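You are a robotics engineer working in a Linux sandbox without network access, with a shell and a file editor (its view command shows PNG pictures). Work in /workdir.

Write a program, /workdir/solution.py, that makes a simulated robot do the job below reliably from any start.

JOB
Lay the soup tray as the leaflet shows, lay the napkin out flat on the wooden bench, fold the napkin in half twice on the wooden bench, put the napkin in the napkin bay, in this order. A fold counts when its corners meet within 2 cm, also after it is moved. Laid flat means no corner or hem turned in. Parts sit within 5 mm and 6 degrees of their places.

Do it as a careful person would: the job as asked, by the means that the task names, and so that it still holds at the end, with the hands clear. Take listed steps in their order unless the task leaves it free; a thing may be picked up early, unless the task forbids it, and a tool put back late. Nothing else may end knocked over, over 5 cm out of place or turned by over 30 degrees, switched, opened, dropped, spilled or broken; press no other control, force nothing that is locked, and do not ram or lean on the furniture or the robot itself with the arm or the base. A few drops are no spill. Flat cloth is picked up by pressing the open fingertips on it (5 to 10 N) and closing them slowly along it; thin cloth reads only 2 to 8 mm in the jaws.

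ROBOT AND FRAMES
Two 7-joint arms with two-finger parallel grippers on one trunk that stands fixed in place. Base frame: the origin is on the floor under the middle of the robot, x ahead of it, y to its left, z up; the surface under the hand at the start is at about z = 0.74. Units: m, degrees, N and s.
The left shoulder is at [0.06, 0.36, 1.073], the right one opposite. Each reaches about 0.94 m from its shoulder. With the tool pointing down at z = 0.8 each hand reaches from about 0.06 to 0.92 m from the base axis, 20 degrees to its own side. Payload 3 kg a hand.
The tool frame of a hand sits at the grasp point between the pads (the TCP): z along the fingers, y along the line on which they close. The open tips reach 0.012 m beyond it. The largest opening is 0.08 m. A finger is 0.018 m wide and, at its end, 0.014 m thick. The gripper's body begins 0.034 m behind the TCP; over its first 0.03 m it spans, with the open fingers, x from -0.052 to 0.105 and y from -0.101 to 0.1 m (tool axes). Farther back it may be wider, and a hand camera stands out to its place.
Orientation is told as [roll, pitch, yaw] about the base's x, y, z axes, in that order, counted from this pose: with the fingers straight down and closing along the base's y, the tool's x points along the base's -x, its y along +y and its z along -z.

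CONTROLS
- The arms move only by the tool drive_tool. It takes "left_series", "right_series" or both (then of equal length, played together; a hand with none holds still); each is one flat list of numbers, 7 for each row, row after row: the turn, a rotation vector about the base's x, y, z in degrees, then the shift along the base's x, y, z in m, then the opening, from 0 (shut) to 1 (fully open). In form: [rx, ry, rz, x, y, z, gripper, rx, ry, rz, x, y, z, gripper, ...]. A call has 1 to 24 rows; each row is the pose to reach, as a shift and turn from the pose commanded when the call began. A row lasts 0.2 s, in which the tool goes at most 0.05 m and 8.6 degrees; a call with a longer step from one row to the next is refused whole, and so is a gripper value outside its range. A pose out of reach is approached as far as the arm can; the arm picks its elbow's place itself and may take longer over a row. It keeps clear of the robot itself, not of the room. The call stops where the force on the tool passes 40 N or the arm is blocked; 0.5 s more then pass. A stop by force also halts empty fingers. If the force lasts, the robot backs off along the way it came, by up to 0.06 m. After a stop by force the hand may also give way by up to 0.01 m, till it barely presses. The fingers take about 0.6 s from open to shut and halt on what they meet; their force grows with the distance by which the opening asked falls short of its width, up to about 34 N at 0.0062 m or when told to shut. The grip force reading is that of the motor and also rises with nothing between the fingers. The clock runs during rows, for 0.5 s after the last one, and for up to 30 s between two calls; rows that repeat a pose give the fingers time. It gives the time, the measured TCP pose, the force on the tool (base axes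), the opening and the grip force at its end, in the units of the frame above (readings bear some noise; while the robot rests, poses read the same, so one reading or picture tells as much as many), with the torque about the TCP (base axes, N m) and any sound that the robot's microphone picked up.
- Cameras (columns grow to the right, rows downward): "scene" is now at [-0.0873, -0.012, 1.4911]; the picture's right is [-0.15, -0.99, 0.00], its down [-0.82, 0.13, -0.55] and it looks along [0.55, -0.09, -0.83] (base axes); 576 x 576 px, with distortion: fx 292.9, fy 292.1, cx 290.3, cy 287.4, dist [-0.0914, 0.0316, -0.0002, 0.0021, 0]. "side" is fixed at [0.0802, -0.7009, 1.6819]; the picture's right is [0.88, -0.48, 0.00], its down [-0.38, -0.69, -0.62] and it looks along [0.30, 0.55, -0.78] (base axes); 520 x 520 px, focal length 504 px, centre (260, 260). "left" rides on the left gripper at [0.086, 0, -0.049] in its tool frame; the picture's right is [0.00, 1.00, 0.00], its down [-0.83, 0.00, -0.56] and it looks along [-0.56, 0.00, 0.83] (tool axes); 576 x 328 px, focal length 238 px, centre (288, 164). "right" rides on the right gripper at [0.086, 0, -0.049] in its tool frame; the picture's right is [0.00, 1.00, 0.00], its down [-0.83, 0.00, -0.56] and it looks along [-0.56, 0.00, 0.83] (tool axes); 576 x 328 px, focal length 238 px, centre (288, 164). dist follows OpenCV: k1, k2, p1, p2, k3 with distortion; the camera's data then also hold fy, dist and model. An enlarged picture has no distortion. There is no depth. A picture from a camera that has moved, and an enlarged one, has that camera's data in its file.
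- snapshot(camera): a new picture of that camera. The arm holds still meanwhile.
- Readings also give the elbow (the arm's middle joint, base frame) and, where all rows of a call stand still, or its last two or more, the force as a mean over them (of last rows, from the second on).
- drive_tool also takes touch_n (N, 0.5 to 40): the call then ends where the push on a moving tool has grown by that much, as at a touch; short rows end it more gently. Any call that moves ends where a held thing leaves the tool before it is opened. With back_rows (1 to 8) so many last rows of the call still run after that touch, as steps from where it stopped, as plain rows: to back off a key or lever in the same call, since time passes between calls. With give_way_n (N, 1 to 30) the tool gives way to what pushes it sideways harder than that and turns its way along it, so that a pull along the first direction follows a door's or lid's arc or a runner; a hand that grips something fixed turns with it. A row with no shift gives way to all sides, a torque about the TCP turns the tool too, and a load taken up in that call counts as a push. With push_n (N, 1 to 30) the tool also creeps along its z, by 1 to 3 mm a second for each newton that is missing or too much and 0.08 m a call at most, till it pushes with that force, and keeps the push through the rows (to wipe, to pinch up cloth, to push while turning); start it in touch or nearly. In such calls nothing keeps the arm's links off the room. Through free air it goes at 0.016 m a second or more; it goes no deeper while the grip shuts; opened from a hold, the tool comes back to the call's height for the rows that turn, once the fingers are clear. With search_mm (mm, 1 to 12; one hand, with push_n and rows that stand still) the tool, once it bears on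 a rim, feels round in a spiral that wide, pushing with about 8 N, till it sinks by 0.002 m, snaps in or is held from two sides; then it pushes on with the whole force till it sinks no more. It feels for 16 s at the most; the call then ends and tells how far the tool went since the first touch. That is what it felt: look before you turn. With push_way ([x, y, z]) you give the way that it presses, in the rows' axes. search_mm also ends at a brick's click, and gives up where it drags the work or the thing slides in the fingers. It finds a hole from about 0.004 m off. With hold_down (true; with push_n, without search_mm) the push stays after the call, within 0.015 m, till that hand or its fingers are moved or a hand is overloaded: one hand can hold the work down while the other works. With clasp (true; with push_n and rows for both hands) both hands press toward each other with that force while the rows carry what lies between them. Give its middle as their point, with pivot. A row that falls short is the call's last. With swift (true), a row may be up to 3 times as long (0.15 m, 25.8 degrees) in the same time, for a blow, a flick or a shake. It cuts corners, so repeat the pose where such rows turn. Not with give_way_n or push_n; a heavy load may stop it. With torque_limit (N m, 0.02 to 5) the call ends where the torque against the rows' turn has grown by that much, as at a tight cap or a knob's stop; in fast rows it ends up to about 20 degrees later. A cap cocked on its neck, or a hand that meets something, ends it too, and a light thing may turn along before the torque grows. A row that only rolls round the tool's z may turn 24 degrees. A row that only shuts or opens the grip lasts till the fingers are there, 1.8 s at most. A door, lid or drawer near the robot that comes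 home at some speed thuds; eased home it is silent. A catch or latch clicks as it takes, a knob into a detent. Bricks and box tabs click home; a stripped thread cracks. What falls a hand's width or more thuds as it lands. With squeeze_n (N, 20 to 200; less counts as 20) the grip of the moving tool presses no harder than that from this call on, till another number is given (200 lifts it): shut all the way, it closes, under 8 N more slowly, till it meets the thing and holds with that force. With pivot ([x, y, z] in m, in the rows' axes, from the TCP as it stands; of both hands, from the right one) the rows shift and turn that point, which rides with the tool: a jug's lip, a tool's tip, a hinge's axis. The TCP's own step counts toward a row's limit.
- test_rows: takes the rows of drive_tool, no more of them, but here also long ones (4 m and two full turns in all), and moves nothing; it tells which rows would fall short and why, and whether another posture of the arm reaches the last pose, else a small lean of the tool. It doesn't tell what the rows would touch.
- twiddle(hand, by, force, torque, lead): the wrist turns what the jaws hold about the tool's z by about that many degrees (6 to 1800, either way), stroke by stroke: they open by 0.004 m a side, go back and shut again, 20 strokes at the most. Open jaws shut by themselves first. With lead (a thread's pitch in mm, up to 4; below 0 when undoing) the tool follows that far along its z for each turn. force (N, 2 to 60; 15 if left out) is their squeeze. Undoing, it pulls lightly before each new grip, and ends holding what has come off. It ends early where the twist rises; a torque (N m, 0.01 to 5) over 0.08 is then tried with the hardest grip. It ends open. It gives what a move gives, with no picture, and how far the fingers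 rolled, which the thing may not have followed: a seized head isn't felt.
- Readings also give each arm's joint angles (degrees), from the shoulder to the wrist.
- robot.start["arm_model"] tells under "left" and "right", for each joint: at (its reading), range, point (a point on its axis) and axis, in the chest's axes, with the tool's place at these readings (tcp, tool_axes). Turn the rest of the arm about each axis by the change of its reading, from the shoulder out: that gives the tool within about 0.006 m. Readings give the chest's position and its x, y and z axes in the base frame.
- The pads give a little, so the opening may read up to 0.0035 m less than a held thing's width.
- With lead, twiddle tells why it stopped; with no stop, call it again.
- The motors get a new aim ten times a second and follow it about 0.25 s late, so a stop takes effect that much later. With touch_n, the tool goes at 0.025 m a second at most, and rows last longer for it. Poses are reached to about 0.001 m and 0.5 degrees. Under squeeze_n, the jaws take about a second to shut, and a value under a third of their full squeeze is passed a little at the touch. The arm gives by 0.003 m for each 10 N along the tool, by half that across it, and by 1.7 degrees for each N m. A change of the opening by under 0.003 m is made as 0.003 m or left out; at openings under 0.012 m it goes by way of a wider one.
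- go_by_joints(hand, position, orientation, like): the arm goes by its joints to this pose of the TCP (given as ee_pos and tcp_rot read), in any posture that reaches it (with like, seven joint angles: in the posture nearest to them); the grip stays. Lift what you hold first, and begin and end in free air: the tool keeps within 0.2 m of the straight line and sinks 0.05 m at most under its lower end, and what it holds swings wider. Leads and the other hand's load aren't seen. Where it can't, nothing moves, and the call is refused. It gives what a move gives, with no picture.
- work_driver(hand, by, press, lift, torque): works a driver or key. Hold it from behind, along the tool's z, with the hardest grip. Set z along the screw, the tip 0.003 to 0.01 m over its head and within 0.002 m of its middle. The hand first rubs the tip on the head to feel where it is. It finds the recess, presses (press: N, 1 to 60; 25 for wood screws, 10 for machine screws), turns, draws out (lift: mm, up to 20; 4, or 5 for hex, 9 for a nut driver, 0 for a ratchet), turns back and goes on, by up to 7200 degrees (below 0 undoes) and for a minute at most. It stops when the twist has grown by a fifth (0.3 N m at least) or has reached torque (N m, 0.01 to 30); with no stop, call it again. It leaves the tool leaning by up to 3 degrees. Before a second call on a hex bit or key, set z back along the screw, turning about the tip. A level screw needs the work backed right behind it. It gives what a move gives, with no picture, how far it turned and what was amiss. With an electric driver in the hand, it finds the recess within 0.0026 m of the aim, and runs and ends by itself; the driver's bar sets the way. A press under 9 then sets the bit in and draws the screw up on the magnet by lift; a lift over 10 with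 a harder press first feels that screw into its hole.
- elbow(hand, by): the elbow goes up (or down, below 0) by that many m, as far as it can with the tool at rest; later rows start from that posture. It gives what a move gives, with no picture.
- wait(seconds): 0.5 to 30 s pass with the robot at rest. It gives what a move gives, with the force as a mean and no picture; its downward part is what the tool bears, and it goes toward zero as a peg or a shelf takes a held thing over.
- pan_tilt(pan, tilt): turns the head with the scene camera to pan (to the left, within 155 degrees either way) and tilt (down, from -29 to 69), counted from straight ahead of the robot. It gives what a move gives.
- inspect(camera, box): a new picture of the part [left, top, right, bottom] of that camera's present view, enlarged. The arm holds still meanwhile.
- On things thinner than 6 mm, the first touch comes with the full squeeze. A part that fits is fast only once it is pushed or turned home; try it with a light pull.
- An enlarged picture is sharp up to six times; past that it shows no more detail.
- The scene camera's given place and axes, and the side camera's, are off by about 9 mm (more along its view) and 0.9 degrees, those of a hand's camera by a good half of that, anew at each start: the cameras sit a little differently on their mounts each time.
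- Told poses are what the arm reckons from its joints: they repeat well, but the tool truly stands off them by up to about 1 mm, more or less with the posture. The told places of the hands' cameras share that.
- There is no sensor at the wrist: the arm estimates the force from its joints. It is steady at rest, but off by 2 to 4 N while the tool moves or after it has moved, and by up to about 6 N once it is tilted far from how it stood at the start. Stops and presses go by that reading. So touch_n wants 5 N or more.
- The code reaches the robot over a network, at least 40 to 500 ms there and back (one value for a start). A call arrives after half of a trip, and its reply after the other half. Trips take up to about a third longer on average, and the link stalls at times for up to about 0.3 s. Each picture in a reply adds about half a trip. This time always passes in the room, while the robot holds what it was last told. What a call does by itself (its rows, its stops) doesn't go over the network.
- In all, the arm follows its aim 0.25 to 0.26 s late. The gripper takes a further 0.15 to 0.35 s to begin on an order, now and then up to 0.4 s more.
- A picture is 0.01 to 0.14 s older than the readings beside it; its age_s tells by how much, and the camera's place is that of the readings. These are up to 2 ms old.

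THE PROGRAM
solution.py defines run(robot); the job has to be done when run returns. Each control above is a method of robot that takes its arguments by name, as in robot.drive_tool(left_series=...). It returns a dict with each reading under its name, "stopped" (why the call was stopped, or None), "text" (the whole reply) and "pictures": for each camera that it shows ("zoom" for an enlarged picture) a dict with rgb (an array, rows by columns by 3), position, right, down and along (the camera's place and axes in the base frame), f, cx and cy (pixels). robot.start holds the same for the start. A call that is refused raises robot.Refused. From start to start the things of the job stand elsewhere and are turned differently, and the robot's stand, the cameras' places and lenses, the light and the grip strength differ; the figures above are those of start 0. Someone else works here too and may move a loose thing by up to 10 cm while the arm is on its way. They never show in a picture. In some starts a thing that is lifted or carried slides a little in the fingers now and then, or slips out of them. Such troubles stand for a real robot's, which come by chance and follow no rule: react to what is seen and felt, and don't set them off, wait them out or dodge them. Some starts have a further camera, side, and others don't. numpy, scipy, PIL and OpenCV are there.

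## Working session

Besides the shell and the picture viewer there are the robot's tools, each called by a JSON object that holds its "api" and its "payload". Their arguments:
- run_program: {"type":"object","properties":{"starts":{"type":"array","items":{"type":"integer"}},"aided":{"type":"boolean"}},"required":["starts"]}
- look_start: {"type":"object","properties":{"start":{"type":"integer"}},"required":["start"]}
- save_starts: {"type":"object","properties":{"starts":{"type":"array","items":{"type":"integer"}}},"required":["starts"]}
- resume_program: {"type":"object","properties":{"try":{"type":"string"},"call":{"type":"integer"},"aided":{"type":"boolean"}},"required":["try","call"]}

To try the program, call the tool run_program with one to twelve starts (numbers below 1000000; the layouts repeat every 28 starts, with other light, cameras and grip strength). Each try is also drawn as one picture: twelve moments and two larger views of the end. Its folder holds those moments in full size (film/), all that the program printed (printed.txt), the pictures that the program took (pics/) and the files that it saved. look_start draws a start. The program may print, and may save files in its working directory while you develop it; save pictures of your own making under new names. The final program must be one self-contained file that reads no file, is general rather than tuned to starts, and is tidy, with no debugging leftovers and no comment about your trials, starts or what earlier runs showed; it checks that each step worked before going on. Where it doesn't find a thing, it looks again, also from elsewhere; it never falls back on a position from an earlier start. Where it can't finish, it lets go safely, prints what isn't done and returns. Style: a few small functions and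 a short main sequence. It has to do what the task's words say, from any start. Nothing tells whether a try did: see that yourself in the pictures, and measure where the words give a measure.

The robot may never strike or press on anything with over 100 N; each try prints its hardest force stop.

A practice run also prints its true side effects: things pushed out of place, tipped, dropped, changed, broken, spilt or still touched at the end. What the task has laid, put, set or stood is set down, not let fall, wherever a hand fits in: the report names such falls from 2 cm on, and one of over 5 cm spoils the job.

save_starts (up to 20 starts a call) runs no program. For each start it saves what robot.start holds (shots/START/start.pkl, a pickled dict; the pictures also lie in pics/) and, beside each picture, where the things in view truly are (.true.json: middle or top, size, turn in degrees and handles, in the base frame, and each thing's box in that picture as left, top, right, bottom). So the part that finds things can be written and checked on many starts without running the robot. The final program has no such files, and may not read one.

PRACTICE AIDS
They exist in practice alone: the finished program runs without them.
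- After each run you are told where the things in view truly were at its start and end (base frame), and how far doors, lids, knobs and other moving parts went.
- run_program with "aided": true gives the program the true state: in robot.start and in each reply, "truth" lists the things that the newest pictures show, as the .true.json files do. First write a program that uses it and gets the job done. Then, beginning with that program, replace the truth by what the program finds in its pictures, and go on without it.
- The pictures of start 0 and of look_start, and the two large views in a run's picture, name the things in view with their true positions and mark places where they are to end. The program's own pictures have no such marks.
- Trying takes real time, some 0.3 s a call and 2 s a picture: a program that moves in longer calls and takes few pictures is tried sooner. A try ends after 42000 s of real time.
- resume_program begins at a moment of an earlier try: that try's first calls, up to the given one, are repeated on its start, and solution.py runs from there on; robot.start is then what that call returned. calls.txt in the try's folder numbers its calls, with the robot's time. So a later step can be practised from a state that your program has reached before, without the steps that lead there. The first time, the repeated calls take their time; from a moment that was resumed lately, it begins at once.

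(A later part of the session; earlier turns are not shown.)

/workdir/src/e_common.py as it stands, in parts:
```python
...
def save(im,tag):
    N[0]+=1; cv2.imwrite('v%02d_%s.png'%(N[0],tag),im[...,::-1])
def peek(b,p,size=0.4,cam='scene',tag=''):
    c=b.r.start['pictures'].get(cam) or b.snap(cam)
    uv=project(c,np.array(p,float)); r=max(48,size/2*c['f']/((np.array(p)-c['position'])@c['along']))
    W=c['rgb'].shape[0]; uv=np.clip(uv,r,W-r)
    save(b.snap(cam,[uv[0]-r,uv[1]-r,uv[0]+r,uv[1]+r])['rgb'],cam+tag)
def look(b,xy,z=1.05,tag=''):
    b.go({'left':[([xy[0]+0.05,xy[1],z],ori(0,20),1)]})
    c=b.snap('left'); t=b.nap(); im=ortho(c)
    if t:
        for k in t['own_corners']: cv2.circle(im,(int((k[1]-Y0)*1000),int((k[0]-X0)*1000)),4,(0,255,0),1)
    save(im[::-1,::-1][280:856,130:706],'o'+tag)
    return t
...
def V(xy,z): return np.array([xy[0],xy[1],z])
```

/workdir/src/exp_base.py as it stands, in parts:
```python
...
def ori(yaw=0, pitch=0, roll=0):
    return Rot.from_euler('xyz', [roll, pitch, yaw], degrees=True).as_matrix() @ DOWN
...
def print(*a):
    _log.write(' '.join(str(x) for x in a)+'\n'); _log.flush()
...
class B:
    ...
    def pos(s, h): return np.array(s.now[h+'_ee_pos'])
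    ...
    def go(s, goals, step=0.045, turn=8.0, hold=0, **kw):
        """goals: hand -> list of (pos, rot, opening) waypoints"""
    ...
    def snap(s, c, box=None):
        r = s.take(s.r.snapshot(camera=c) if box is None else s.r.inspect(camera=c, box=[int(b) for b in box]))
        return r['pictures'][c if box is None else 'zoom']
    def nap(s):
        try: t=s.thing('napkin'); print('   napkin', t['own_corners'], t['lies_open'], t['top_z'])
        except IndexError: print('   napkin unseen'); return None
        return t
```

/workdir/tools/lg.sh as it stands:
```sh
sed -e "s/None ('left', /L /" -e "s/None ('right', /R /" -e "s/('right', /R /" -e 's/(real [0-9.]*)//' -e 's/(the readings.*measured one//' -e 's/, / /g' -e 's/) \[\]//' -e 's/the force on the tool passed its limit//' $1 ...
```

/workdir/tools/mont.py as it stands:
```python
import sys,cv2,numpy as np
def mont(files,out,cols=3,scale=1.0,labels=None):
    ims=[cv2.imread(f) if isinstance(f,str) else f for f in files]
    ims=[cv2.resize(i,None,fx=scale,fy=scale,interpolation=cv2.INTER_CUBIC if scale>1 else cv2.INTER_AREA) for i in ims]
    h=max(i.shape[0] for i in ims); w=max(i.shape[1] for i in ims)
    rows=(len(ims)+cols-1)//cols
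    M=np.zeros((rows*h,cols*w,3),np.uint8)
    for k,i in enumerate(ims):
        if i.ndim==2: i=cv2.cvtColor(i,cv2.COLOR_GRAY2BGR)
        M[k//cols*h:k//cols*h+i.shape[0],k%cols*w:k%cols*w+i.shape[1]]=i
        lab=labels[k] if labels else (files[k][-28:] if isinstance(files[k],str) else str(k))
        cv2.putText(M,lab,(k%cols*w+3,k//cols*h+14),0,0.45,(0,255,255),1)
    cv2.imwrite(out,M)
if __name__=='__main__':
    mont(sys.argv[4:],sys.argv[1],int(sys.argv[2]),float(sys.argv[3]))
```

{"api": "resume_program", "payload": {"try": "007_start6", "call": 38, "aided": true}}

```text
start 6: the program ran to its end; ended at 133 s after 35 calls; force stops 0; side effects: none; picture: runs/009_start6/film.png
truly, at the start (base frame, m): soup tray middle [0.454, -0.077, 0.751], turned -97.0 degrees; straw bowl stand middle [0.269, -0.413, 0.762], turned -96.0 degrees; clay soup bowl middle [0.304, -0.546, 0.781], turned -171.0 degrees; soup bowl lid middle [0.432, -0.456, 0.771], turned -88.0 degrees; sauce dish middle [0.563, -0.413, 0.767], turned -88.0 degrees; sauce dish middle [0.541, -0.547, 0.767], turned -50.0 degrees; sauce dish middle [0.429, -0.552, 0.767], turned -81.0 degrees; cork coaster middle [0.42, -0.352, 0.757], turned -88.0 degrees; red clay tumbler middle [0.504, -0.349, 0.786], turned -88.0 degrees; salt shaker middle [0.664, -0.412, 0.769], turned 148.0 degrees; napkin middle [0.834, 0.411, 0.758], its own corners [[0.805, 0.379, 0.741], [0.777, 0.456, 0.78], [0.783, 0.482, 0.741], [0.909, 0.354, 0.741]], 26% lying open; wooden bench top [0.63, -0.1, 0.74], turned -90.0 degrees; napkin bay top [0.414, -0.01, 0.746], turned -97.0 degrees; tray leaflet middle [0.785, -0.052, 0.873], turned -101.0 degrees; table ware board middle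 [0.429, -0.438, 0.745], turned -88.0 degrees
truly, at the end (base frame, m): soup tray middle [0.454, -0.077, 0.751], turned -97.0 degrees; straw bowl stand middle [0.269, -0.413, 0.762], turned -96.0 degrees; clay soup bowl middle [0.304, -0.546, 0.781], turned -171.0 degrees; soup bowl lid middle [0.432, -0.456, 0.771], turned -88.0 degrees; sauce dish middle [0.563, -0.413, 0.767], turned -88.0 degrees; sauce dish middle [0.541, -0.547, 0.767], turned -50.0 degrees; sauce dish middle [0.429, -0.552, 0.767], turned -81.0 degrees; cork coaster middle [0.42, -0.352, 0.757], turned -88.0 degrees; red clay tumbler middle [0.504, -0.349, 0.786], turned -88.0 degrees; salt shaker middle [0.664, -0.412, 0.769], turned 148.0 degrees; napkin middle [0.52, 0.362, 0.748], its own corners [[0.564, 0.356, 0.741], [0.428, 0.392, 0.741], [0.428, 0.402, 0.745], [0.569, 0.484, 0.741]], 33% lying open; wooden bench top [0.63, -0.1, 0.74], turned -90.0 degrees; napkin bay top [0.414, -0.01, 0.746], turned -97.0 degrees; tray leaflet middle [0.785, -0.052, 0.873], turned -101.0 degrees
```

```bash
cd /workdir; cd runs/009_start6; bash ../../tools/lg.sh log.txt 220; python3 ../../tools/mont.py ../../view/a.png 4 0.8 v*.png
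```

```text
   napkin [[0.602 0.231 0.741] [0.296 0.256 0.742] [0.305 0.535 0.741] [0.604 0.531 0.741]] 0.95 0.753
go 92.8  R [0.4501 0.2684 0.9501] [0.1 0.0 89.1] [-0.8 -0.5 -0.9] 0.0398 0.2) ('left' [0.4547 0.5082 0.95] [0.1 0.1 -91.4] [0.1 0.0 0.4] 0.0799 0.0
go 95.5  R [0.449 0.2683 0.7592] [-0.1 0.0 89.0] [-0.9 -1.4 -2.0] 0.0398 0.0) ('left' [0.4542 0.5083 0.7594] [0.0 0.0 -91.2] [-0.1 0.1 -0.8] 0.0398 0.1
go 99.8  R [0.4503 0.27 0.7534] [-0.2 -0.3 88.8] [-0.2 -2.4 7.1] 0.007 0.0) ('left' [0.4543 0.5087 0.7535] [-0.1 0.3 -91.0] [-1.1 1.5 5.7] 0.0084 0.0
go 101.0  R [0.4501 0.2699 0.7535] [-0.3 -0.4 88.8] [0.1 -1.6 5.8] 0.002 18.7) ('left' [0.4546 0.5084 0.7535] [0.0 0.1 -91.0] [-0.3 0.5 3.8] 0.0022 12.3
{'right': True 'left': True}
   napkin [[0.584 0.23 0.741] [0.318 0.248 0.742] [0.324 0.544 0.742] [0.589 0.534 0.741]] 0.88 0.758
go 103.3  R [0.3889 0.2678 0.9265] [-0.1 -0.1 88.9] [-2.0 -1.5 -1.9] 0.002 18.5) ('left' [0.3927 0.5088 0.9283] [0.0 0.0 -91.1] [1.5 -0.6 -0.9] 0.0022 12.5
   napkin [[0.382 0.235 0.777] [0.372 0.248 0.776] [0.383 0.54 0.78] [0.398 0.532 0.778]] 0.1 0.931
go 105.7  R [0.5616 0.2658 0.7763] [0.0 -0.2 89.1] [-0.6 -0.4 -1.8] 0.002 18.2) ('left' [0.5744 0.506 0.7696] [-0.2 0.0 -91.1] [-1.1 1.1 0.4] 0.0022 12.6
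SHORT  tilt: [-6.5 58.8]
   napkin [[0.44 0.232 0.741] [0.434 0.244 0.742] [0.441 0.54 0.744] [0.447 0.536 0.741]] 0.47 0.778
go 108.3  L [0.5742 0.5057 0.84] [-0.1 0.0 -91.1] [0.0 0.7 -1.8] 0.0319 0.0) R [0.5614 0.2656 0.8458] [0.1 -0.1 89.1] [-0.7 -2.2 -0.3] 0.0317 0.0
go 111.0  R [0.4 -0.0007 1.0497] [-0.4 -0.1 59.9] [-1.2 -2.4 -1.4] 0.0317 0.0
go 114.0  L [0.55 0.3798 1.0497] [0.1 20.0 0.5] [-0.9 1.4 -1.9] 0.0799 0.0
   napkin [[0.44 0.232 0.741] [0.433 0.244 0.742] [0.441 0.54 0.744] [0.447 0.536 0.741]] 0.51 0.759
go 116.7  L [0.5124 0.387 0.7596] [0.3 -0.1 -1.5] [0.2 -0.2 0.7] 0.0398 0.1
go 121.4  L [0.5128 0.3875 0.754] [0.1 0.0 -1.3] [0.8 0.2 3.8] 0.0053 0.9
go 122.6  L [0.5126 0.3876 0.754] [0.1 -0.1 -1.3] [0.7 1.7 2.9] 0.002 23.5
{'left': True}
   napkin [[0.442 0.239 0.741] [0.433 0.261 0.742] [0.442 0.527 0.744] [0.448 0.529 0.741]] 0.46 0.763
go 124.9  L [0.5133 0.4665 0.9288] [0.1 -0.1 -1.3] [0.8 0.1 -0.9] 0.002 22.6
   napkin [[0.562 0.368 0.741] [0.441 0.459 0.78] [0.443 0.468 0.774] [0.561 0.493 0.741]] 0.16 0.931
go 127.5  L [0.5095 0.2663 0.7613] [0.1 -0.1 -1.3] [-0.5 1.4 0.4] 0.002 23.1
   napkin [[0.564 0.356 0.741] [0.428 0.392 0.741] [0.428 0.402 0.745] [0.57 0.484 0.741]] 0.32 0.792
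go 130.4  L [0.5096 0.266 0.8317] [0.2 -0.1 -1.4] [0.8 0.8 -1.7] 0.0319 0.0
go 132.2  L [0.5499 0.3504 1.0497] [-0.4 20.0 -0.2] [-0.6 0.3 -0.6] 0.0799 0.0
   napkin [[0.564 0.356 0.741] [0.428 0.392 0.741] [0.428 0.402 0.745] [0.569 0.484 0.741]] 0.33 0.788
```

View /workdir/view/a.png

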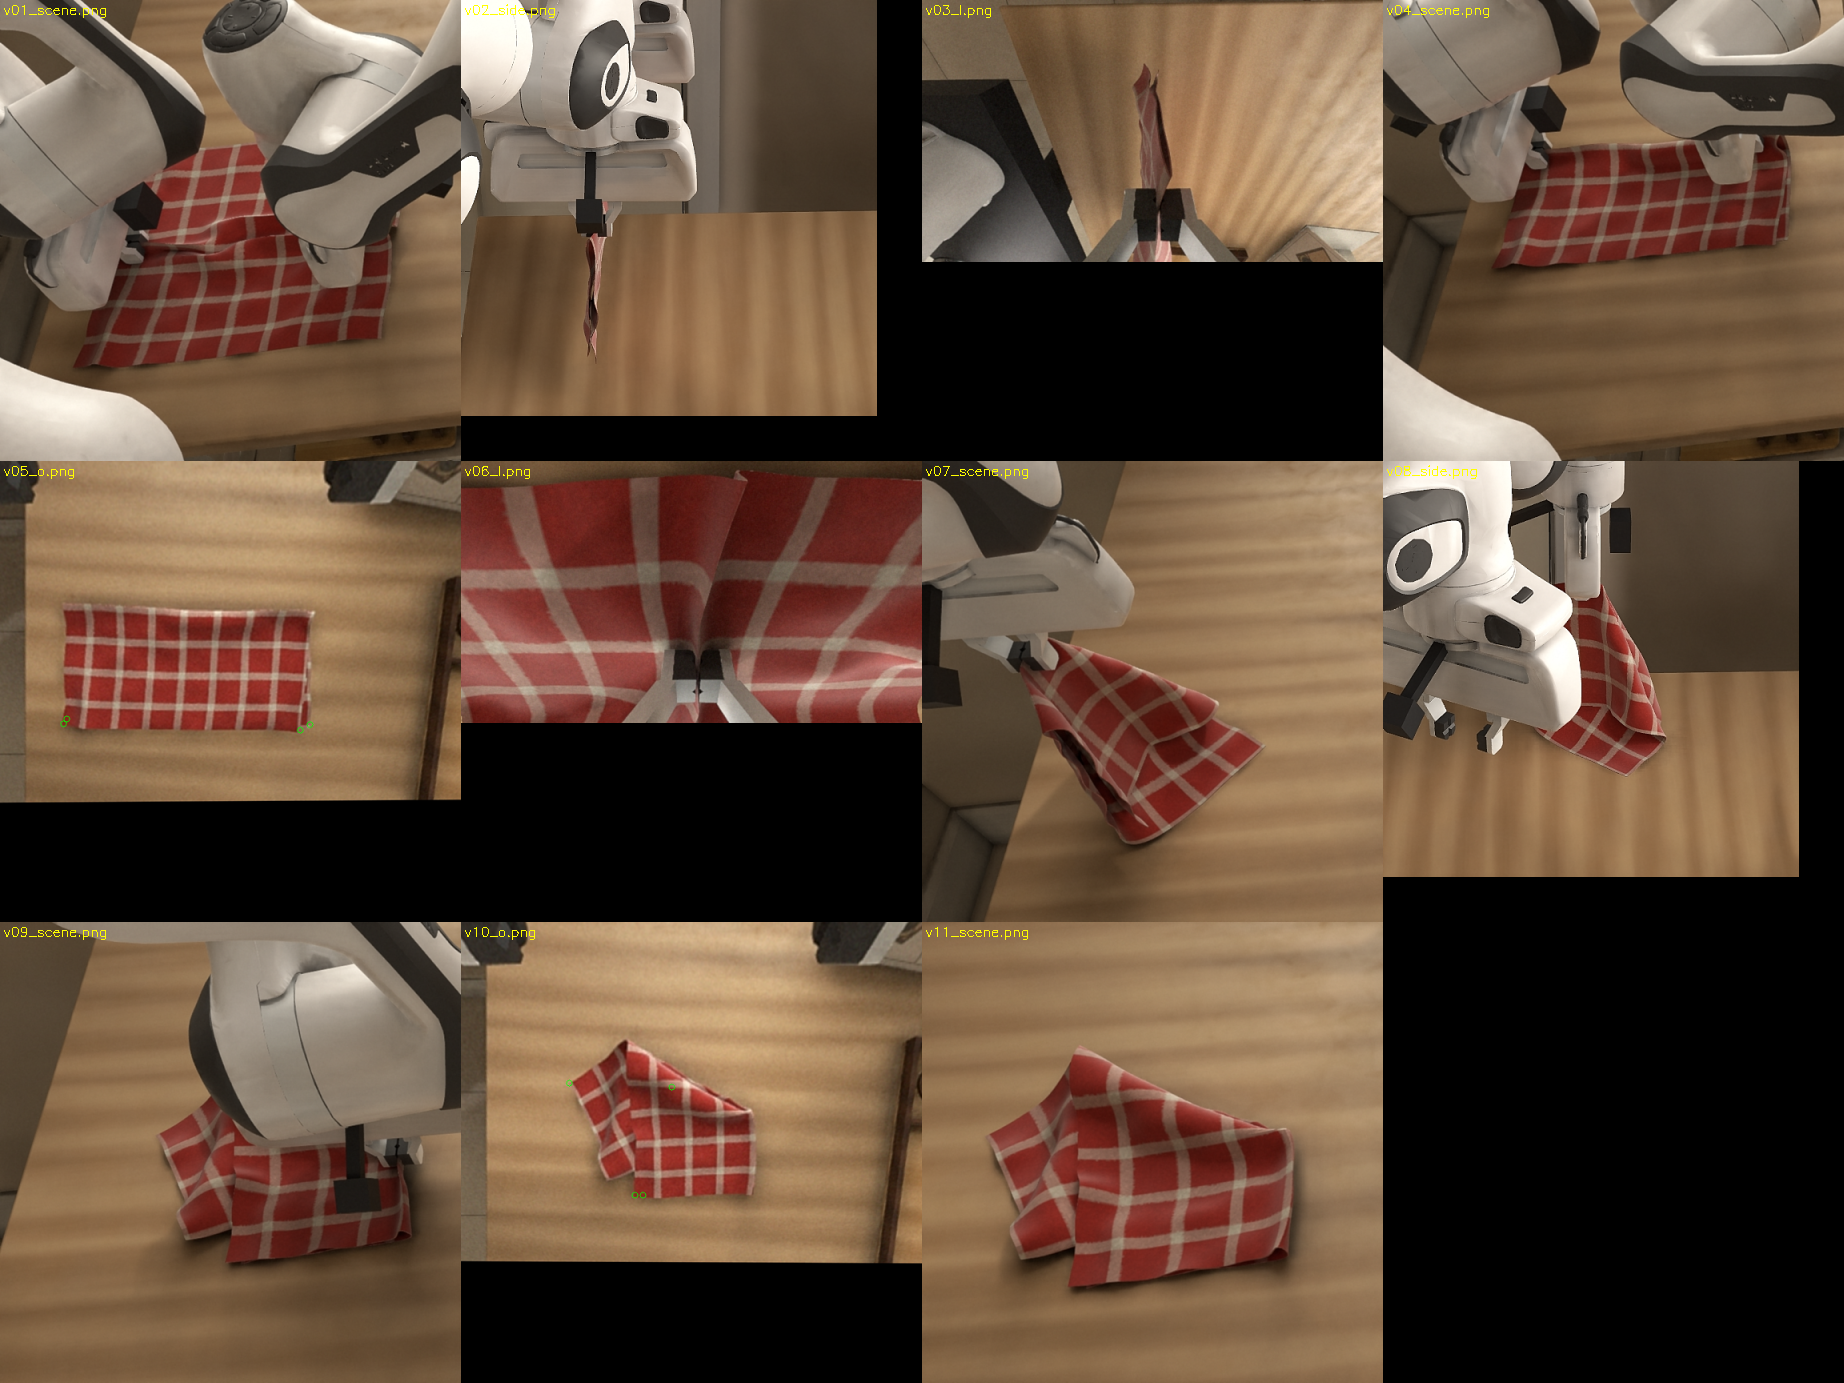

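```bash
cd /workdir
sed -n 40,60p runs/009_start6/calls.txt | tr '\n' ';'
cat > src/e7.py <<'E'
def trial(b,p,yaw,o,f,tag,shift=0,n=np.zeros(2),roll=0):
    print('== trial',tag)
    R=ori(yaw)@Rot.from_euler('x',roll,degrees=True).as_matrix()
    b.go({'left':[(V(p,Z+0.05),R,o),(V(p,Z+0.020),)]},hold=1)
    b.go({'left':[(None,),(b.pos('left')+np.r_[shift*n,0],None,0.1)]},rows=4,push_n=f)
    b.go({'left':[(b.pos('left')+[0,0,0.001],None,0)]},hold=2)
    b.go({'left':[(b.pos('left')+[0,0,0.03],None,0)]},rows=2)
    save(b.snap('left')['rgb'],tag); b.nap()
    b.go({'left':[(V(b.pos('left'),Z+0.016),None,0),(None,None,o),(V(b.pos('left'),Z+0.05),)]},rows=3)
def run(robot):
    b=B(robot); b.snap('left'); t=b.nap()
    trial(b,(0.51,0.39),0,0.5,10,'c10')
    trial(b,(0.447,0.48),0,0.5,10,'e10')
    trial(b,(0.447,0.30),0,0.85,10,'e10wide')
    trial(b,(0.555,0.46),0,0.5,8,'spine30')
    look(b,(0.5,0.38))
E
cat src/exp_base.py src/e_common.py src/e7.py > solution.py
```

```text
40 92.8 s drive_tool;41 95.5 s drive_tool;42 99.8 s drive_tool;43 101.0 s drive_tool;44 101.0 s snapshot;45 101.2 s inspect;46 103.3 s drive_tool;47 103.4 s snapshot;48 103.5 s inspect;49 103.7 s snapshot;50 105.7 s drive_tool;51 105.8 s snapshot;52 105.9 s inspect;53 108.3 s drive_tool;54 111.0 s drive_tool;55 114.0 s drive_tool;56 114.1 s snapshot;57 116.7 s drive_tool;58 121.4 s drive_tool;59 122.6 s drive_tool;60 122.7 s snapshot;
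```

{"api": "resume_program", "payload": {"try": "009_start6", "call": 55, "aided": true}}

```text
start 6: the program ran to its end; ended at 160 s after 27 calls; force stops 0; side effects: none; picture: runs/010_start6/film.png
truly, at the start (base frame, m): soup tray middle [0.454, -0.077, 0.751], turned -97.0 degrees; straw bowl stand middle [0.269, -0.413, 0.762], turned -96.0 degrees; clay soup bowl middle [0.304, -0.546, 0.781], turned -171.0 degrees; soup bowl lid middle [0.432, -0.456, 0.771], turned -88.0 degrees; sauce dish middle [0.563, -0.413, 0.767], turned -88.0 degrees; sauce dish middle [0.541, -0.547, 0.767], turned -50.0 degrees; sauce dish middle [0.429, -0.552, 0.767], turned -81.0 degrees; cork coaster middle [0.42, -0.352, 0.757], turned -88.0 degrees; red clay tumbler middle [0.504, -0.349, 0.786], turned -88.0 degrees; salt shaker middle [0.664, -0.412, 0.769], turned 148.0 degrees; napkin middle [0.834, 0.411, 0.758], its own corners [[0.805, 0.379, 0.741], [0.777, 0.456, 0.78], [0.783, 0.482, 0.741], [0.909, 0.354, 0.741]], 26% lying open; wooden bench top [0.63, -0.1, 0.74], turned -90.0 degrees; napkin bay top [0.414, -0.01, 0.746], turned -97.0 degrees; tray leaflet middle [0.785, -0.052, 0.873], turned -101.0 degrees; table ware board middle [0.429, -0.438, 0.745], turned -88.0 degrees
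truly, at the end (base frame, m): soup tray middle [0.454, -0.077, 0.751], turned -97.0 degrees; straw bowl stand middle [0.269, -0.413, 0.762], turned -96.0 degrees; clay soup bowl middle [0.304, -0.546, 0.781], turned -171.0 degrees; soup bowl lid middle [0.432, -0.456, 0.771], turned -88.0 degrees; sauce dish middle [0.563, -0.413, 0.767], turned -88.0 degrees; sauce dish middle [0.541, -0.547, 0.767], turned -50.0 degrees; sauce dish middle [0.429, -0.552, 0.767], turned -81.0 degrees; cork coaster middle [0.42, -0.352, 0.757], turned -88.0 degrees; red clay tumbler middle [0.504, -0.349, 0.786], turned -88.0 degrees; salt shaker middle [0.664, -0.412, 0.769], turned 148.0 degrees; napkin middle [0.512, 0.394, 0.744], its own corners [[0.453, 0.242, 0.741], [0.433, 0.271, 0.744], [0.442, 0.524, 0.743], [0.442, 0.533, 0.741]], 46% lying open; wooden bench top [0.63, -0.1, 0.74], turned -90.0 degrees; napkin bay top [0.414, -0.01, 0.746], turned -97.0 degrees; tray leaflet middle [0.785, -0.052, 0.873], turned -101.0 degrees
```

```bash
cd /workdir; cd runs/010_start6; bash ../../tools/lg.sh log.txt 220; python3 ../../tools/mont.py ../../view/a.png 3 1 v*.png
```

```text
   napkin [[0.44 0.232 0.741] [0.433 0.244 0.742] [0.441 0.54 0.744] [0.447 0.536 0.741]] 0.51 0.759
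== trial c10
go 116.3  L [0.5099 0.391 0.7599] [-0.1 0.0 -0.2] [0.3 -0.5 0.6] 0.0398 0.0
go 119.6  L [0.5108 0.391 0.7536] [0.1 -0.2 -0.6] [-1.2 0.1 10.6] 0.0066 4.0
go 120.8  L [0.5107 0.3907 0.7537] [0.1 -0.2 -0.4] [0.7 0.1 6.9] 0.002 20.9
go 121.7  L [0.5099 0.391 0.7804] [0.1 -0.1 -0.4] [-0.4 -0.1 -2.0] 0.002 21.3
   napkin [[0.442 0.238 0.741] [0.429 0.269 0.742] [0.439 0.527 0.742] [0.447 0.532 0.741]] 0.46 0.782
go 125.0  L [0.5095 0.3904 0.7903] [0.1 0.0 -0.5] [0.7 0.7 -2.4] 0.0398 0.0
== trial e10
go 126.6  L [0.4462 0.4802 0.7598] [0.2 0.0 0.0] [0.7 0.6 -1.0] 0.0398 0.1
go 129.5  L [0.448 0.4801 0.7541] [0.1 -0.3 0.3] [1.0 0.5 3.6] 0.0079 0.1
go 130.6  L [0.4477 0.4803 0.754] [0.1 -0.5 0.3] [0.5 0.3 7.4] 0.0022 14.3
go 131.6  L [0.4468 0.4798 0.7807] [0.1 -0.2 0.4] [-0.5 -0.1 -1.7] 0.0022 14.2
   napkin [[0.44 0.238 0.741] [0.425 0.267 0.742] [0.427 0.492 0.745] [0.443 0.532 0.741]] 0.47 0.783
go 134.3  L [0.4469 0.48 0.7912] [0.0 -0.1 0.3] [0.8 0.1 -2.8] 0.04 0.1
== trial e10wide
go 136.3  L [0.4468 0.2992 0.7592] [0.0 0.1 -0.1] [0.3 0.2 1.1] 0.068 0.0
go 142.2  L [0.4471 0.3001 0.7543] [0.0 -0.2 -0.1] [1.1 -0.1 2.7] 0.0121 15.9
go 143.3  L [0.4473 0.3001 0.7541] [0.0 -0.1 -0.1] [0.0 0.7 6.5] 0.0121 16.0
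go 144.3  L [0.4458 0.2991 0.7815] [0.0 0.0 -0.1] [0.5 0.4 -2.0] 0.0121 16.1
   napkin [[0.434 0.258 0.741] [0.431 0.297 0.755] [0.418 0.504 0.741] [0.434 0.521 0.741]] 0.45 0.783
go 147.2  L [0.4468 0.2998 0.7903] [0.0 0.0 -0.2] [1.4 -0.2 -2.6] 0.0678 0.0
== trial spine30
go 149.2  L [0.5546 0.4599 0.7599] [-0.1 0.3 -0.1] [0.8 0.6 0.6] 0.0398 0.1
go 153.4  L [0.5559 0.4601 0.7538] [0.2 -0.3 0.3] [0.4 0.0 6.3] 0.0077 0.0
go 154.6  L [0.5558 0.46 0.754] [0.2 0.1 0.2] [0.7 -0.8 4.3] 0.0022 14.4
go 155.6  L [0.5548 0.46 0.7813] [0.3 0.3 0.3] [0.9 -0.4 -2.3] 0.002 14.9
   napkin [[0.453 0.242 0.741] [0.433 0.271 0.744] [0.45 0.519 0.744] [0.446 0.531 0.741]] 0.44 0.782
go 158.3  L [0.5539 0.4598 0.7901] [0.2 0.0 0.1] [0.9 0.6 -2.8] 0.0398 0.2
go 160.2  L [0.5507 0.3803 1.0497] [-0.2 20.0 0.0] [0.8 0.7 -1.5] 0.0801 0.0
   napkin [[0.453 0.242 0.741] [0.433 0.271 0.744] [0.442 0.524 0.743] [0.442 0.533 0.741]] 0.46 0.764
```

View /workdir/view/a.png

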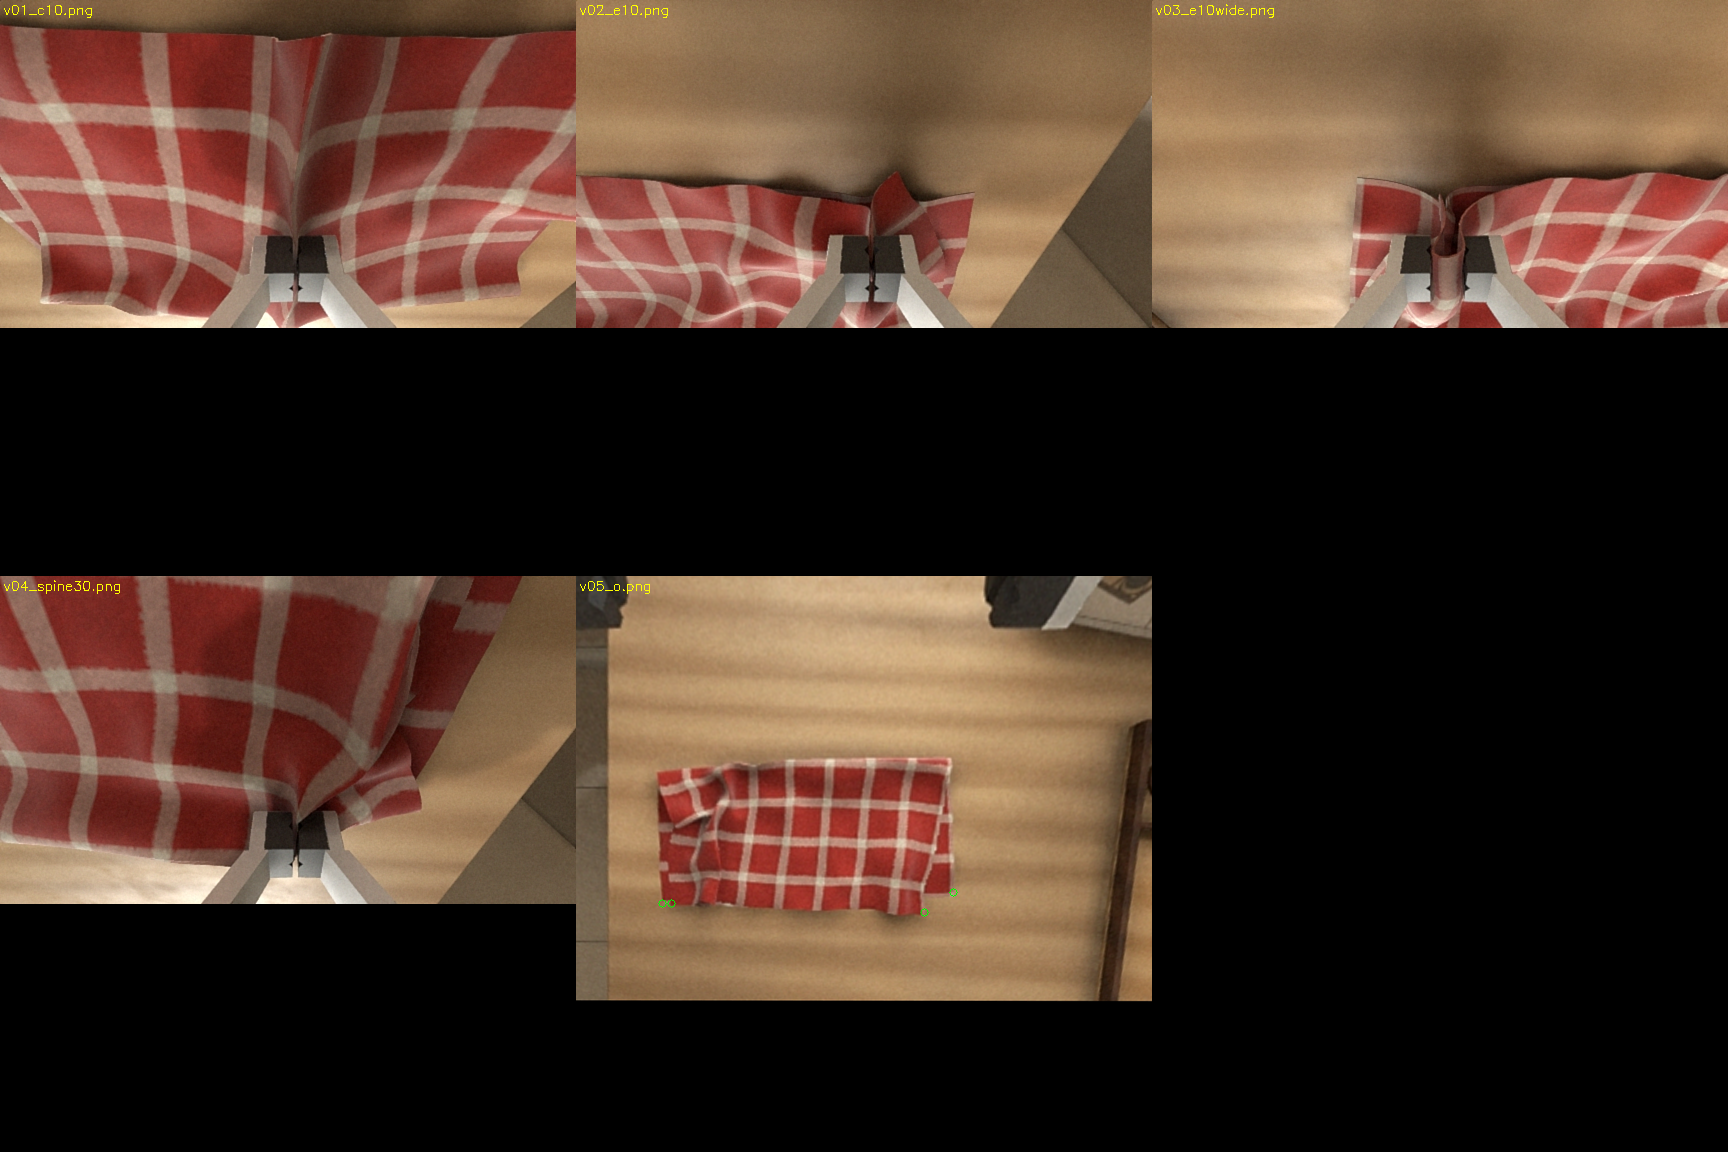

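```bash
cd /workdir
cat > src/e8.py <<'E'
import os
def zoom(b,tag,h='left'): save(b.snap(h,[168,150,408,320])['rgb'],tag)
def pin(b,p,yaw,o,f,tag,shift=0,n=np.zeros(2),roll=0,pitch=0,z0=0.05,mid=None):
    print('== pinch',tag)
    R=ori(yaw)@Rot.from_euler('xy',[roll,pitch],degrees=True).as_matrix()
    b.go({'left':[(V(p,Z+z0),R,o),(V(p,Z+0.020),)]},hold=1)
    if mid:
        b.go({'left':[(None,),(b.pos('left')+np.r_[shift*n/2,0],None,mid)]},rows=3,push_n=f); zoom(b,tag+'_mid'); shift/=2
    b.go({'left':[(None,),(b.pos('left')+np.r_[shift*n,0],None,0.1)]},rows=4,push_n=f)
    b.go({'left':[(b.pos('left')+[0,0,0.001],None,0)]},hold=2)
    zoom(b,tag); b.nap()
    return b.now['left_gripper_width']
def finish(b):
    p=b.pos('left')[:2]; u=np.array([0,1.])
    b.go({'left':[(V(p,0.93),),(V(p+0.08*u,0.93),)]},hold=1)
    peek(b,V(p+0.05*u,0.85),0.35); b.nap()
    b.go({'left':[(V(p+0.05*u,0.90),),(V(p-0.10*u,0.772),),(V(p-0.12*u,0.762),)]},hold=1)
    b.go({'left':[(None,None,0.4),(b.pos('left')+[0,0,0.07],)]},rows=3)
    look(b,(0.5,0.35))
def run(robot):
    b=B(robot); b.snap('left'); t=b.nap()
    v=os.urandom(1)[0]%2; print('variant',v,time.time())
    if v==0:
        pin(b,(0.52,0.388),0,1,8,'wide',mid=0.5)
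        finish(b)
    else:
        pin(b,(0.577,0.388),0,0.75,8,'spine',mid=0.4)
        b.go({'left':[(b.pos('left')+[0,0,0.005],None,0),(None,None,0.4),(b.pos('left')+[0,0,0.05],)]},rows=2)
        peek(b,(0.52,0.39,0.75),0.3)
        pin(b,(0.53,0.388),0,0.75,8,'second',mid=0.4)
        finish(b)
    print('end',time.time())
E
cat src/exp_base.py src/e_common.py src/e8.py > solution.py
```

```text
(no output)
```

{"api": "resume_program", "payload": {"try": "009_start6", "call": 55, "aided": true}}

```text
start 6: the program ran to its end; ended at 133 s after 14 calls; force stops 0; side effects: none; picture: runs/011_start6/film.png
truly, at the start (base frame, m): soup tray middle [0.454, -0.077, 0.751], turned -97.0 degrees; straw bowl stand middle [0.269, -0.413, 0.762], turned -96.0 degrees; clay soup bowl middle [0.304, -0.546, 0.781], turned -171.0 degrees; soup bowl lid middle [0.432, -0.456, 0.771], turned -88.0 degrees; sauce dish middle [0.563, -0.413, 0.767], turned -88.0 degrees; sauce dish middle [0.541, -0.547, 0.767], turned -50.0 degrees; sauce dish middle [0.429, -0.552, 0.767], turned -81.0 degrees; cork coaster middle [0.42, -0.352, 0.757], turned -88.0 degrees; red clay tumbler middle [0.504, -0.349, 0.786], turned -88.0 degrees; salt shaker middle [0.664, -0.412, 0.769], turned 148.0 degrees; napkin middle [0.834, 0.411, 0.758], its own corners [[0.805, 0.379, 0.741], [0.777, 0.456, 0.78], [0.783, 0.482, 0.741], [0.909, 0.354, 0.741]], 26% lying open; wooden bench top [0.63, -0.1, 0.74], turned -90.0 degrees; napkin bay top [0.414, -0.01, 0.746], turned -97.0 degrees; tray leaflet middle [0.785, -0.052, 0.873], turned -101.0 degrees; table ware board middle [0.429, -0.438, 0.745], turned -88.0 degrees
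truly, at the end (base frame, m): soup tray middle [0.454, -0.077, 0.751], turned -97.0 degrees; straw bowl stand middle [0.269, -0.413, 0.762], turned -96.0 degrees; clay soup bowl middle [0.304, -0.546, 0.781], turned -171.0 degrees; soup bowl lid middle [0.432, -0.456, 0.771], turned -88.0 degrees; sauce dish middle [0.563, -0.413, 0.767], turned -88.0 degrees; sauce dish middle [0.541, -0.547, 0.767], turned -50.0 degrees; sauce dish middle [0.429, -0.552, 0.767], turned -81.0 degrees; cork coaster middle [0.42, -0.352, 0.757], turned -88.0 degrees; red clay tumbler middle [0.504, -0.349, 0.786], turned -88.0 degrees; salt shaker middle [0.664, -0.412, 0.769], turned 148.0 degrees; napkin middle [0.516, 0.322, 0.745], its own corners [[0.457, 0.41, 0.741], [0.444, 0.38, 0.741], [0.452, 0.401, 0.743], [0.462, 0.41, 0.742]], 27% lying open; wooden bench top [0.63, -0.1, 0.74], turned -90.0 degrees; napkin bay top [0.414, -0.01, 0.746], turned -97.0 degrees; tray leaflet middle [0.785, -0.052, 0.873], turned -101.0 degrees
```

{"api": "resume_program", "payload": {"try": "009_start6", "call": 55, "aided": true}}

```text
start 6: the program ran to its end; ended at 145 s after 23 calls; force stops 0; side effects: none; picture: runs/012_start6/film.png
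truly, at the start (base frame, m): soup tray middle [0.454, -0.077, 0.751], turned -97.0 degrees; straw bowl stand middle [0.269, -0.413, 0.762], turned -96.0 degrees; clay soup bowl middle [0.304, -0.546, 0.781], turned -171.0 degrees; soup bowl lid middle [0.432, -0.456, 0.771], turned -88.0 degrees; sauce dish middle [0.563, -0.413, 0.767], turned -88.0 degrees; sauce dish middle [0.541, -0.547, 0.767], turned -50.0 degrees; sauce dish middle [0.429, -0.552, 0.767], turned -81.0 degrees; cork coaster middle [0.42, -0.352, 0.757], turned -88.0 degrees; red clay tumbler middle [0.504, -0.349, 0.786], turned -88.0 degrees; salt shaker middle [0.664, -0.412, 0.769], turned 148.0 degrees; napkin middle [0.834, 0.411, 0.758], its own corners [[0.805, 0.379, 0.741], [0.777, 0.456, 0.78], [0.783, 0.482, 0.741], [0.909, 0.354, 0.741]], 26% lying open; wooden bench top [0.63, -0.1, 0.74], turned -90.0 degrees; napkin bay top [0.414, -0.01, 0.746], turned -97.0 degrees; tray leaflet middle [0.785, -0.052, 0.873], turned -101.0 degrees; table ware board middle [0.429, -0.438, 0.745], turned -88.0 degrees
truly, at the end (base frame, m): soup tray middle [0.454, -0.077, 0.751], turned -97.0 degrees; straw bowl stand middle [0.269, -0.413, 0.762], turned -96.0 degrees; clay soup bowl middle [0.304, -0.546, 0.781], turned -171.0 degrees; soup bowl lid middle [0.432, -0.456, 0.771], turned -88.0 degrees; sauce dish middle [0.563, -0.413, 0.767], turned -88.0 degrees; sauce dish middle [0.541, -0.547, 0.767], turned -50.0 degrees; sauce dish middle [0.429, -0.552, 0.767], turned -81.0 degrees; cork coaster middle [0.42, -0.352, 0.757], turned -88.0 degrees; red clay tumbler middle [0.504, -0.349, 0.786], turned -88.0 degrees; salt shaker middle [0.664, -0.412, 0.769], turned 148.0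 degrees; napkin middle [0.52, 0.31, 0.746], its own corners [[0.461, 0.411, 0.741], [0.452, 0.355, 0.741], [0.455, 0.383, 0.746], [0.458, 0.38, 0.742]], 27% lying open; wooden bench top [0.63, -0.1, 0.74], turned -90.0 degrees; napkin bay top [0.414, -0.01, 0.746], turned -97.0 degrees; tray leaflet middle [0.785, -0.052, 0.873], turned -101.0 degrees
```

```bash
cd /workdir; for r in 011 012; do bash tools/lg.sh runs/${r}_start6/log.txt 160; done; python3 tools/mont.py view/a.png 4 0.8 runs/01[12]_start6/v*.png
```

```text
   napkin [[0.44 0.232 0.741] [0.433 0.244 0.742] [0.441 0.54 0.744] [0.447 0.536 0.741]] 0.51 0.759
variant 0 1798712264.3597128
== pinch wide
go 116.3  L [0.5202 0.3892 0.7602] [0.2 -0.1 -0.1] [0.3 -0.3 0.5] 0.0799 0.0
go 119.6  L [0.5206 0.3884 0.7537] [0.0 0.0 -0.6] [0.3 1.5 6.4] 0.0396 0.0
go 123.3  L [0.5211 0.3886 0.7537] [-0.1 -0.2 -0.4] [-0.3 0.4 7.6] 0.0084 0.0
go 124.5  L [0.521 0.3884 0.7537] [0.0 0.0 -0.5] [0.1 0.5 5.4] 0.0024 23.5
   napkin [[0.444 0.253 0.741] [0.438 0.272 0.743] [0.452 0.515 0.745] [0.451 0.518 0.741]] 0.41 0.773
go 126.6  L [0.5189 0.4688 0.9271] [0.0 0.1 -0.4] [1.8 -0.5 -1.1] 0.0024 23.2
   napkin [[0.452 0.478 0.772] [0.442 0.467 0.792] [0.451 0.487 0.785] [0.457 0.48 0.773]] 0.08 0.944
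go 129.0  L [0.5219 0.2678 0.7626] [0.2 0.0 -0.4] [1.7 0.9 1.4] 0.0024 22.6
go 131.2  L [0.5212 0.268 0.8325] [0.2 0.0 -0.4] [0.6 0.4 -1.4] 0.0319 0.1
go 133.1  L [0.5501 0.3507 1.0499] [0.0 19.9 0.0] [-0.6 0.0 -2.2] 0.0801 0.0
   napkin [[0.457 0.41 0.741] [0.444 0.38 0.741] [0.452 0.401 0.743] [0.462 0.41 0.742]] 0.27 0.767
end 1798712360.2437112
   napkin [[0.44 0.232 0.741] [0.433 0.244 0.742] [0.441 0.54 0.744] [0.447 0.536 0.741]] 0.51 0.759
variant 1 1798712396.1547048
== pinch spine
go 116.3  L [0.5771 0.3885 0.7601] [0.2 0.0 -0.2] [-0.7 0.9 0.5] 0.0598 0.0
go 119.2  L [0.5779 0.3885 0.7537] [0.0 -0.3 -0.2] [0.8 0.2 6.9] 0.0308 1.0
go 123.4  L [0.5783 0.389 0.7537] [0.0 -0.2 -0.2] [-0.5 0.6 8.1] 0.0084 0.1
go 124.5  L [0.5783 0.3889 0.7537] [0.0 -0.4 -0.2] [-0.9 1.0 6.2] 0.0033 15.1
   napkin [[0.459 0.237 0.741] [0.453 0.249 0.743] [0.462 0.532 0.745] [0.466 0.527 0.741]] 0.45 0.763
go 127.0  L [0.577 0.3886 0.8013] [0.1 0.0 -0.2] [0.2 0.7 -0.5] 0.0321 0.0
== pinch second
go 128.7  L [0.5298 0.3883 0.7595] [0.1 0.0 -0.2] [-0.4 1.5 -0.4] 0.0601 0.1
go 131.2  L [0.5302 0.3881 0.7538] [0.0 -0.4 0.0] [0.6 0.1 6.3] 0.0315 1.2
go 134.8  L [0.5301 0.3883 0.7538] [0.1 -0.3 0.0] [1.0 0.8 5.8] 0.0079 0.0
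go 136.0  L [0.5302 0.3889 0.7538] [0.0 -0.4 0.1] [1.4 0.4 6.8] 0.0026 15.3
   napkin [[0.455 0.255 0.741] [0.448 0.274 0.744] [0.458 0.505 0.745] [0.462 0.501 0.741]] 0.38 0.787
go 138.3  L [0.5294 0.4682 0.9274] [0.1 -0.3 0.0] [0.1 -0.9 -0.7] 0.0026 14.9
   napkin [[0.459 0.494 0.773] [0.447 0.462 0.799] [0.455 0.496 0.803] [0.457 0.492 0.806]] 0.07 0.95
go 140.7  L [0.5302 0.2686 0.7619] [0.1 -0.3 0.0] [-0.1 1.3 0.9] 0.0029 15.8
go 143.3  L [0.5305 0.2691 0.8314] [0.1 0.0 0.0] [0.9 0.5 -2.1] 0.0315 0.0
go 145.2  L [0.5497 0.3499 1.0509] [-0.2 19.7 -0.2] [-0.5 0.2 -1.3] 0.0801 0.1
   napkin [[0.461 0.411 0.741] [0.452 0.355 0.741] [0.455 0.383 0.746] [0.458 0.38 0.742]] 0.27 0.765
end 1798712578.4530008
```

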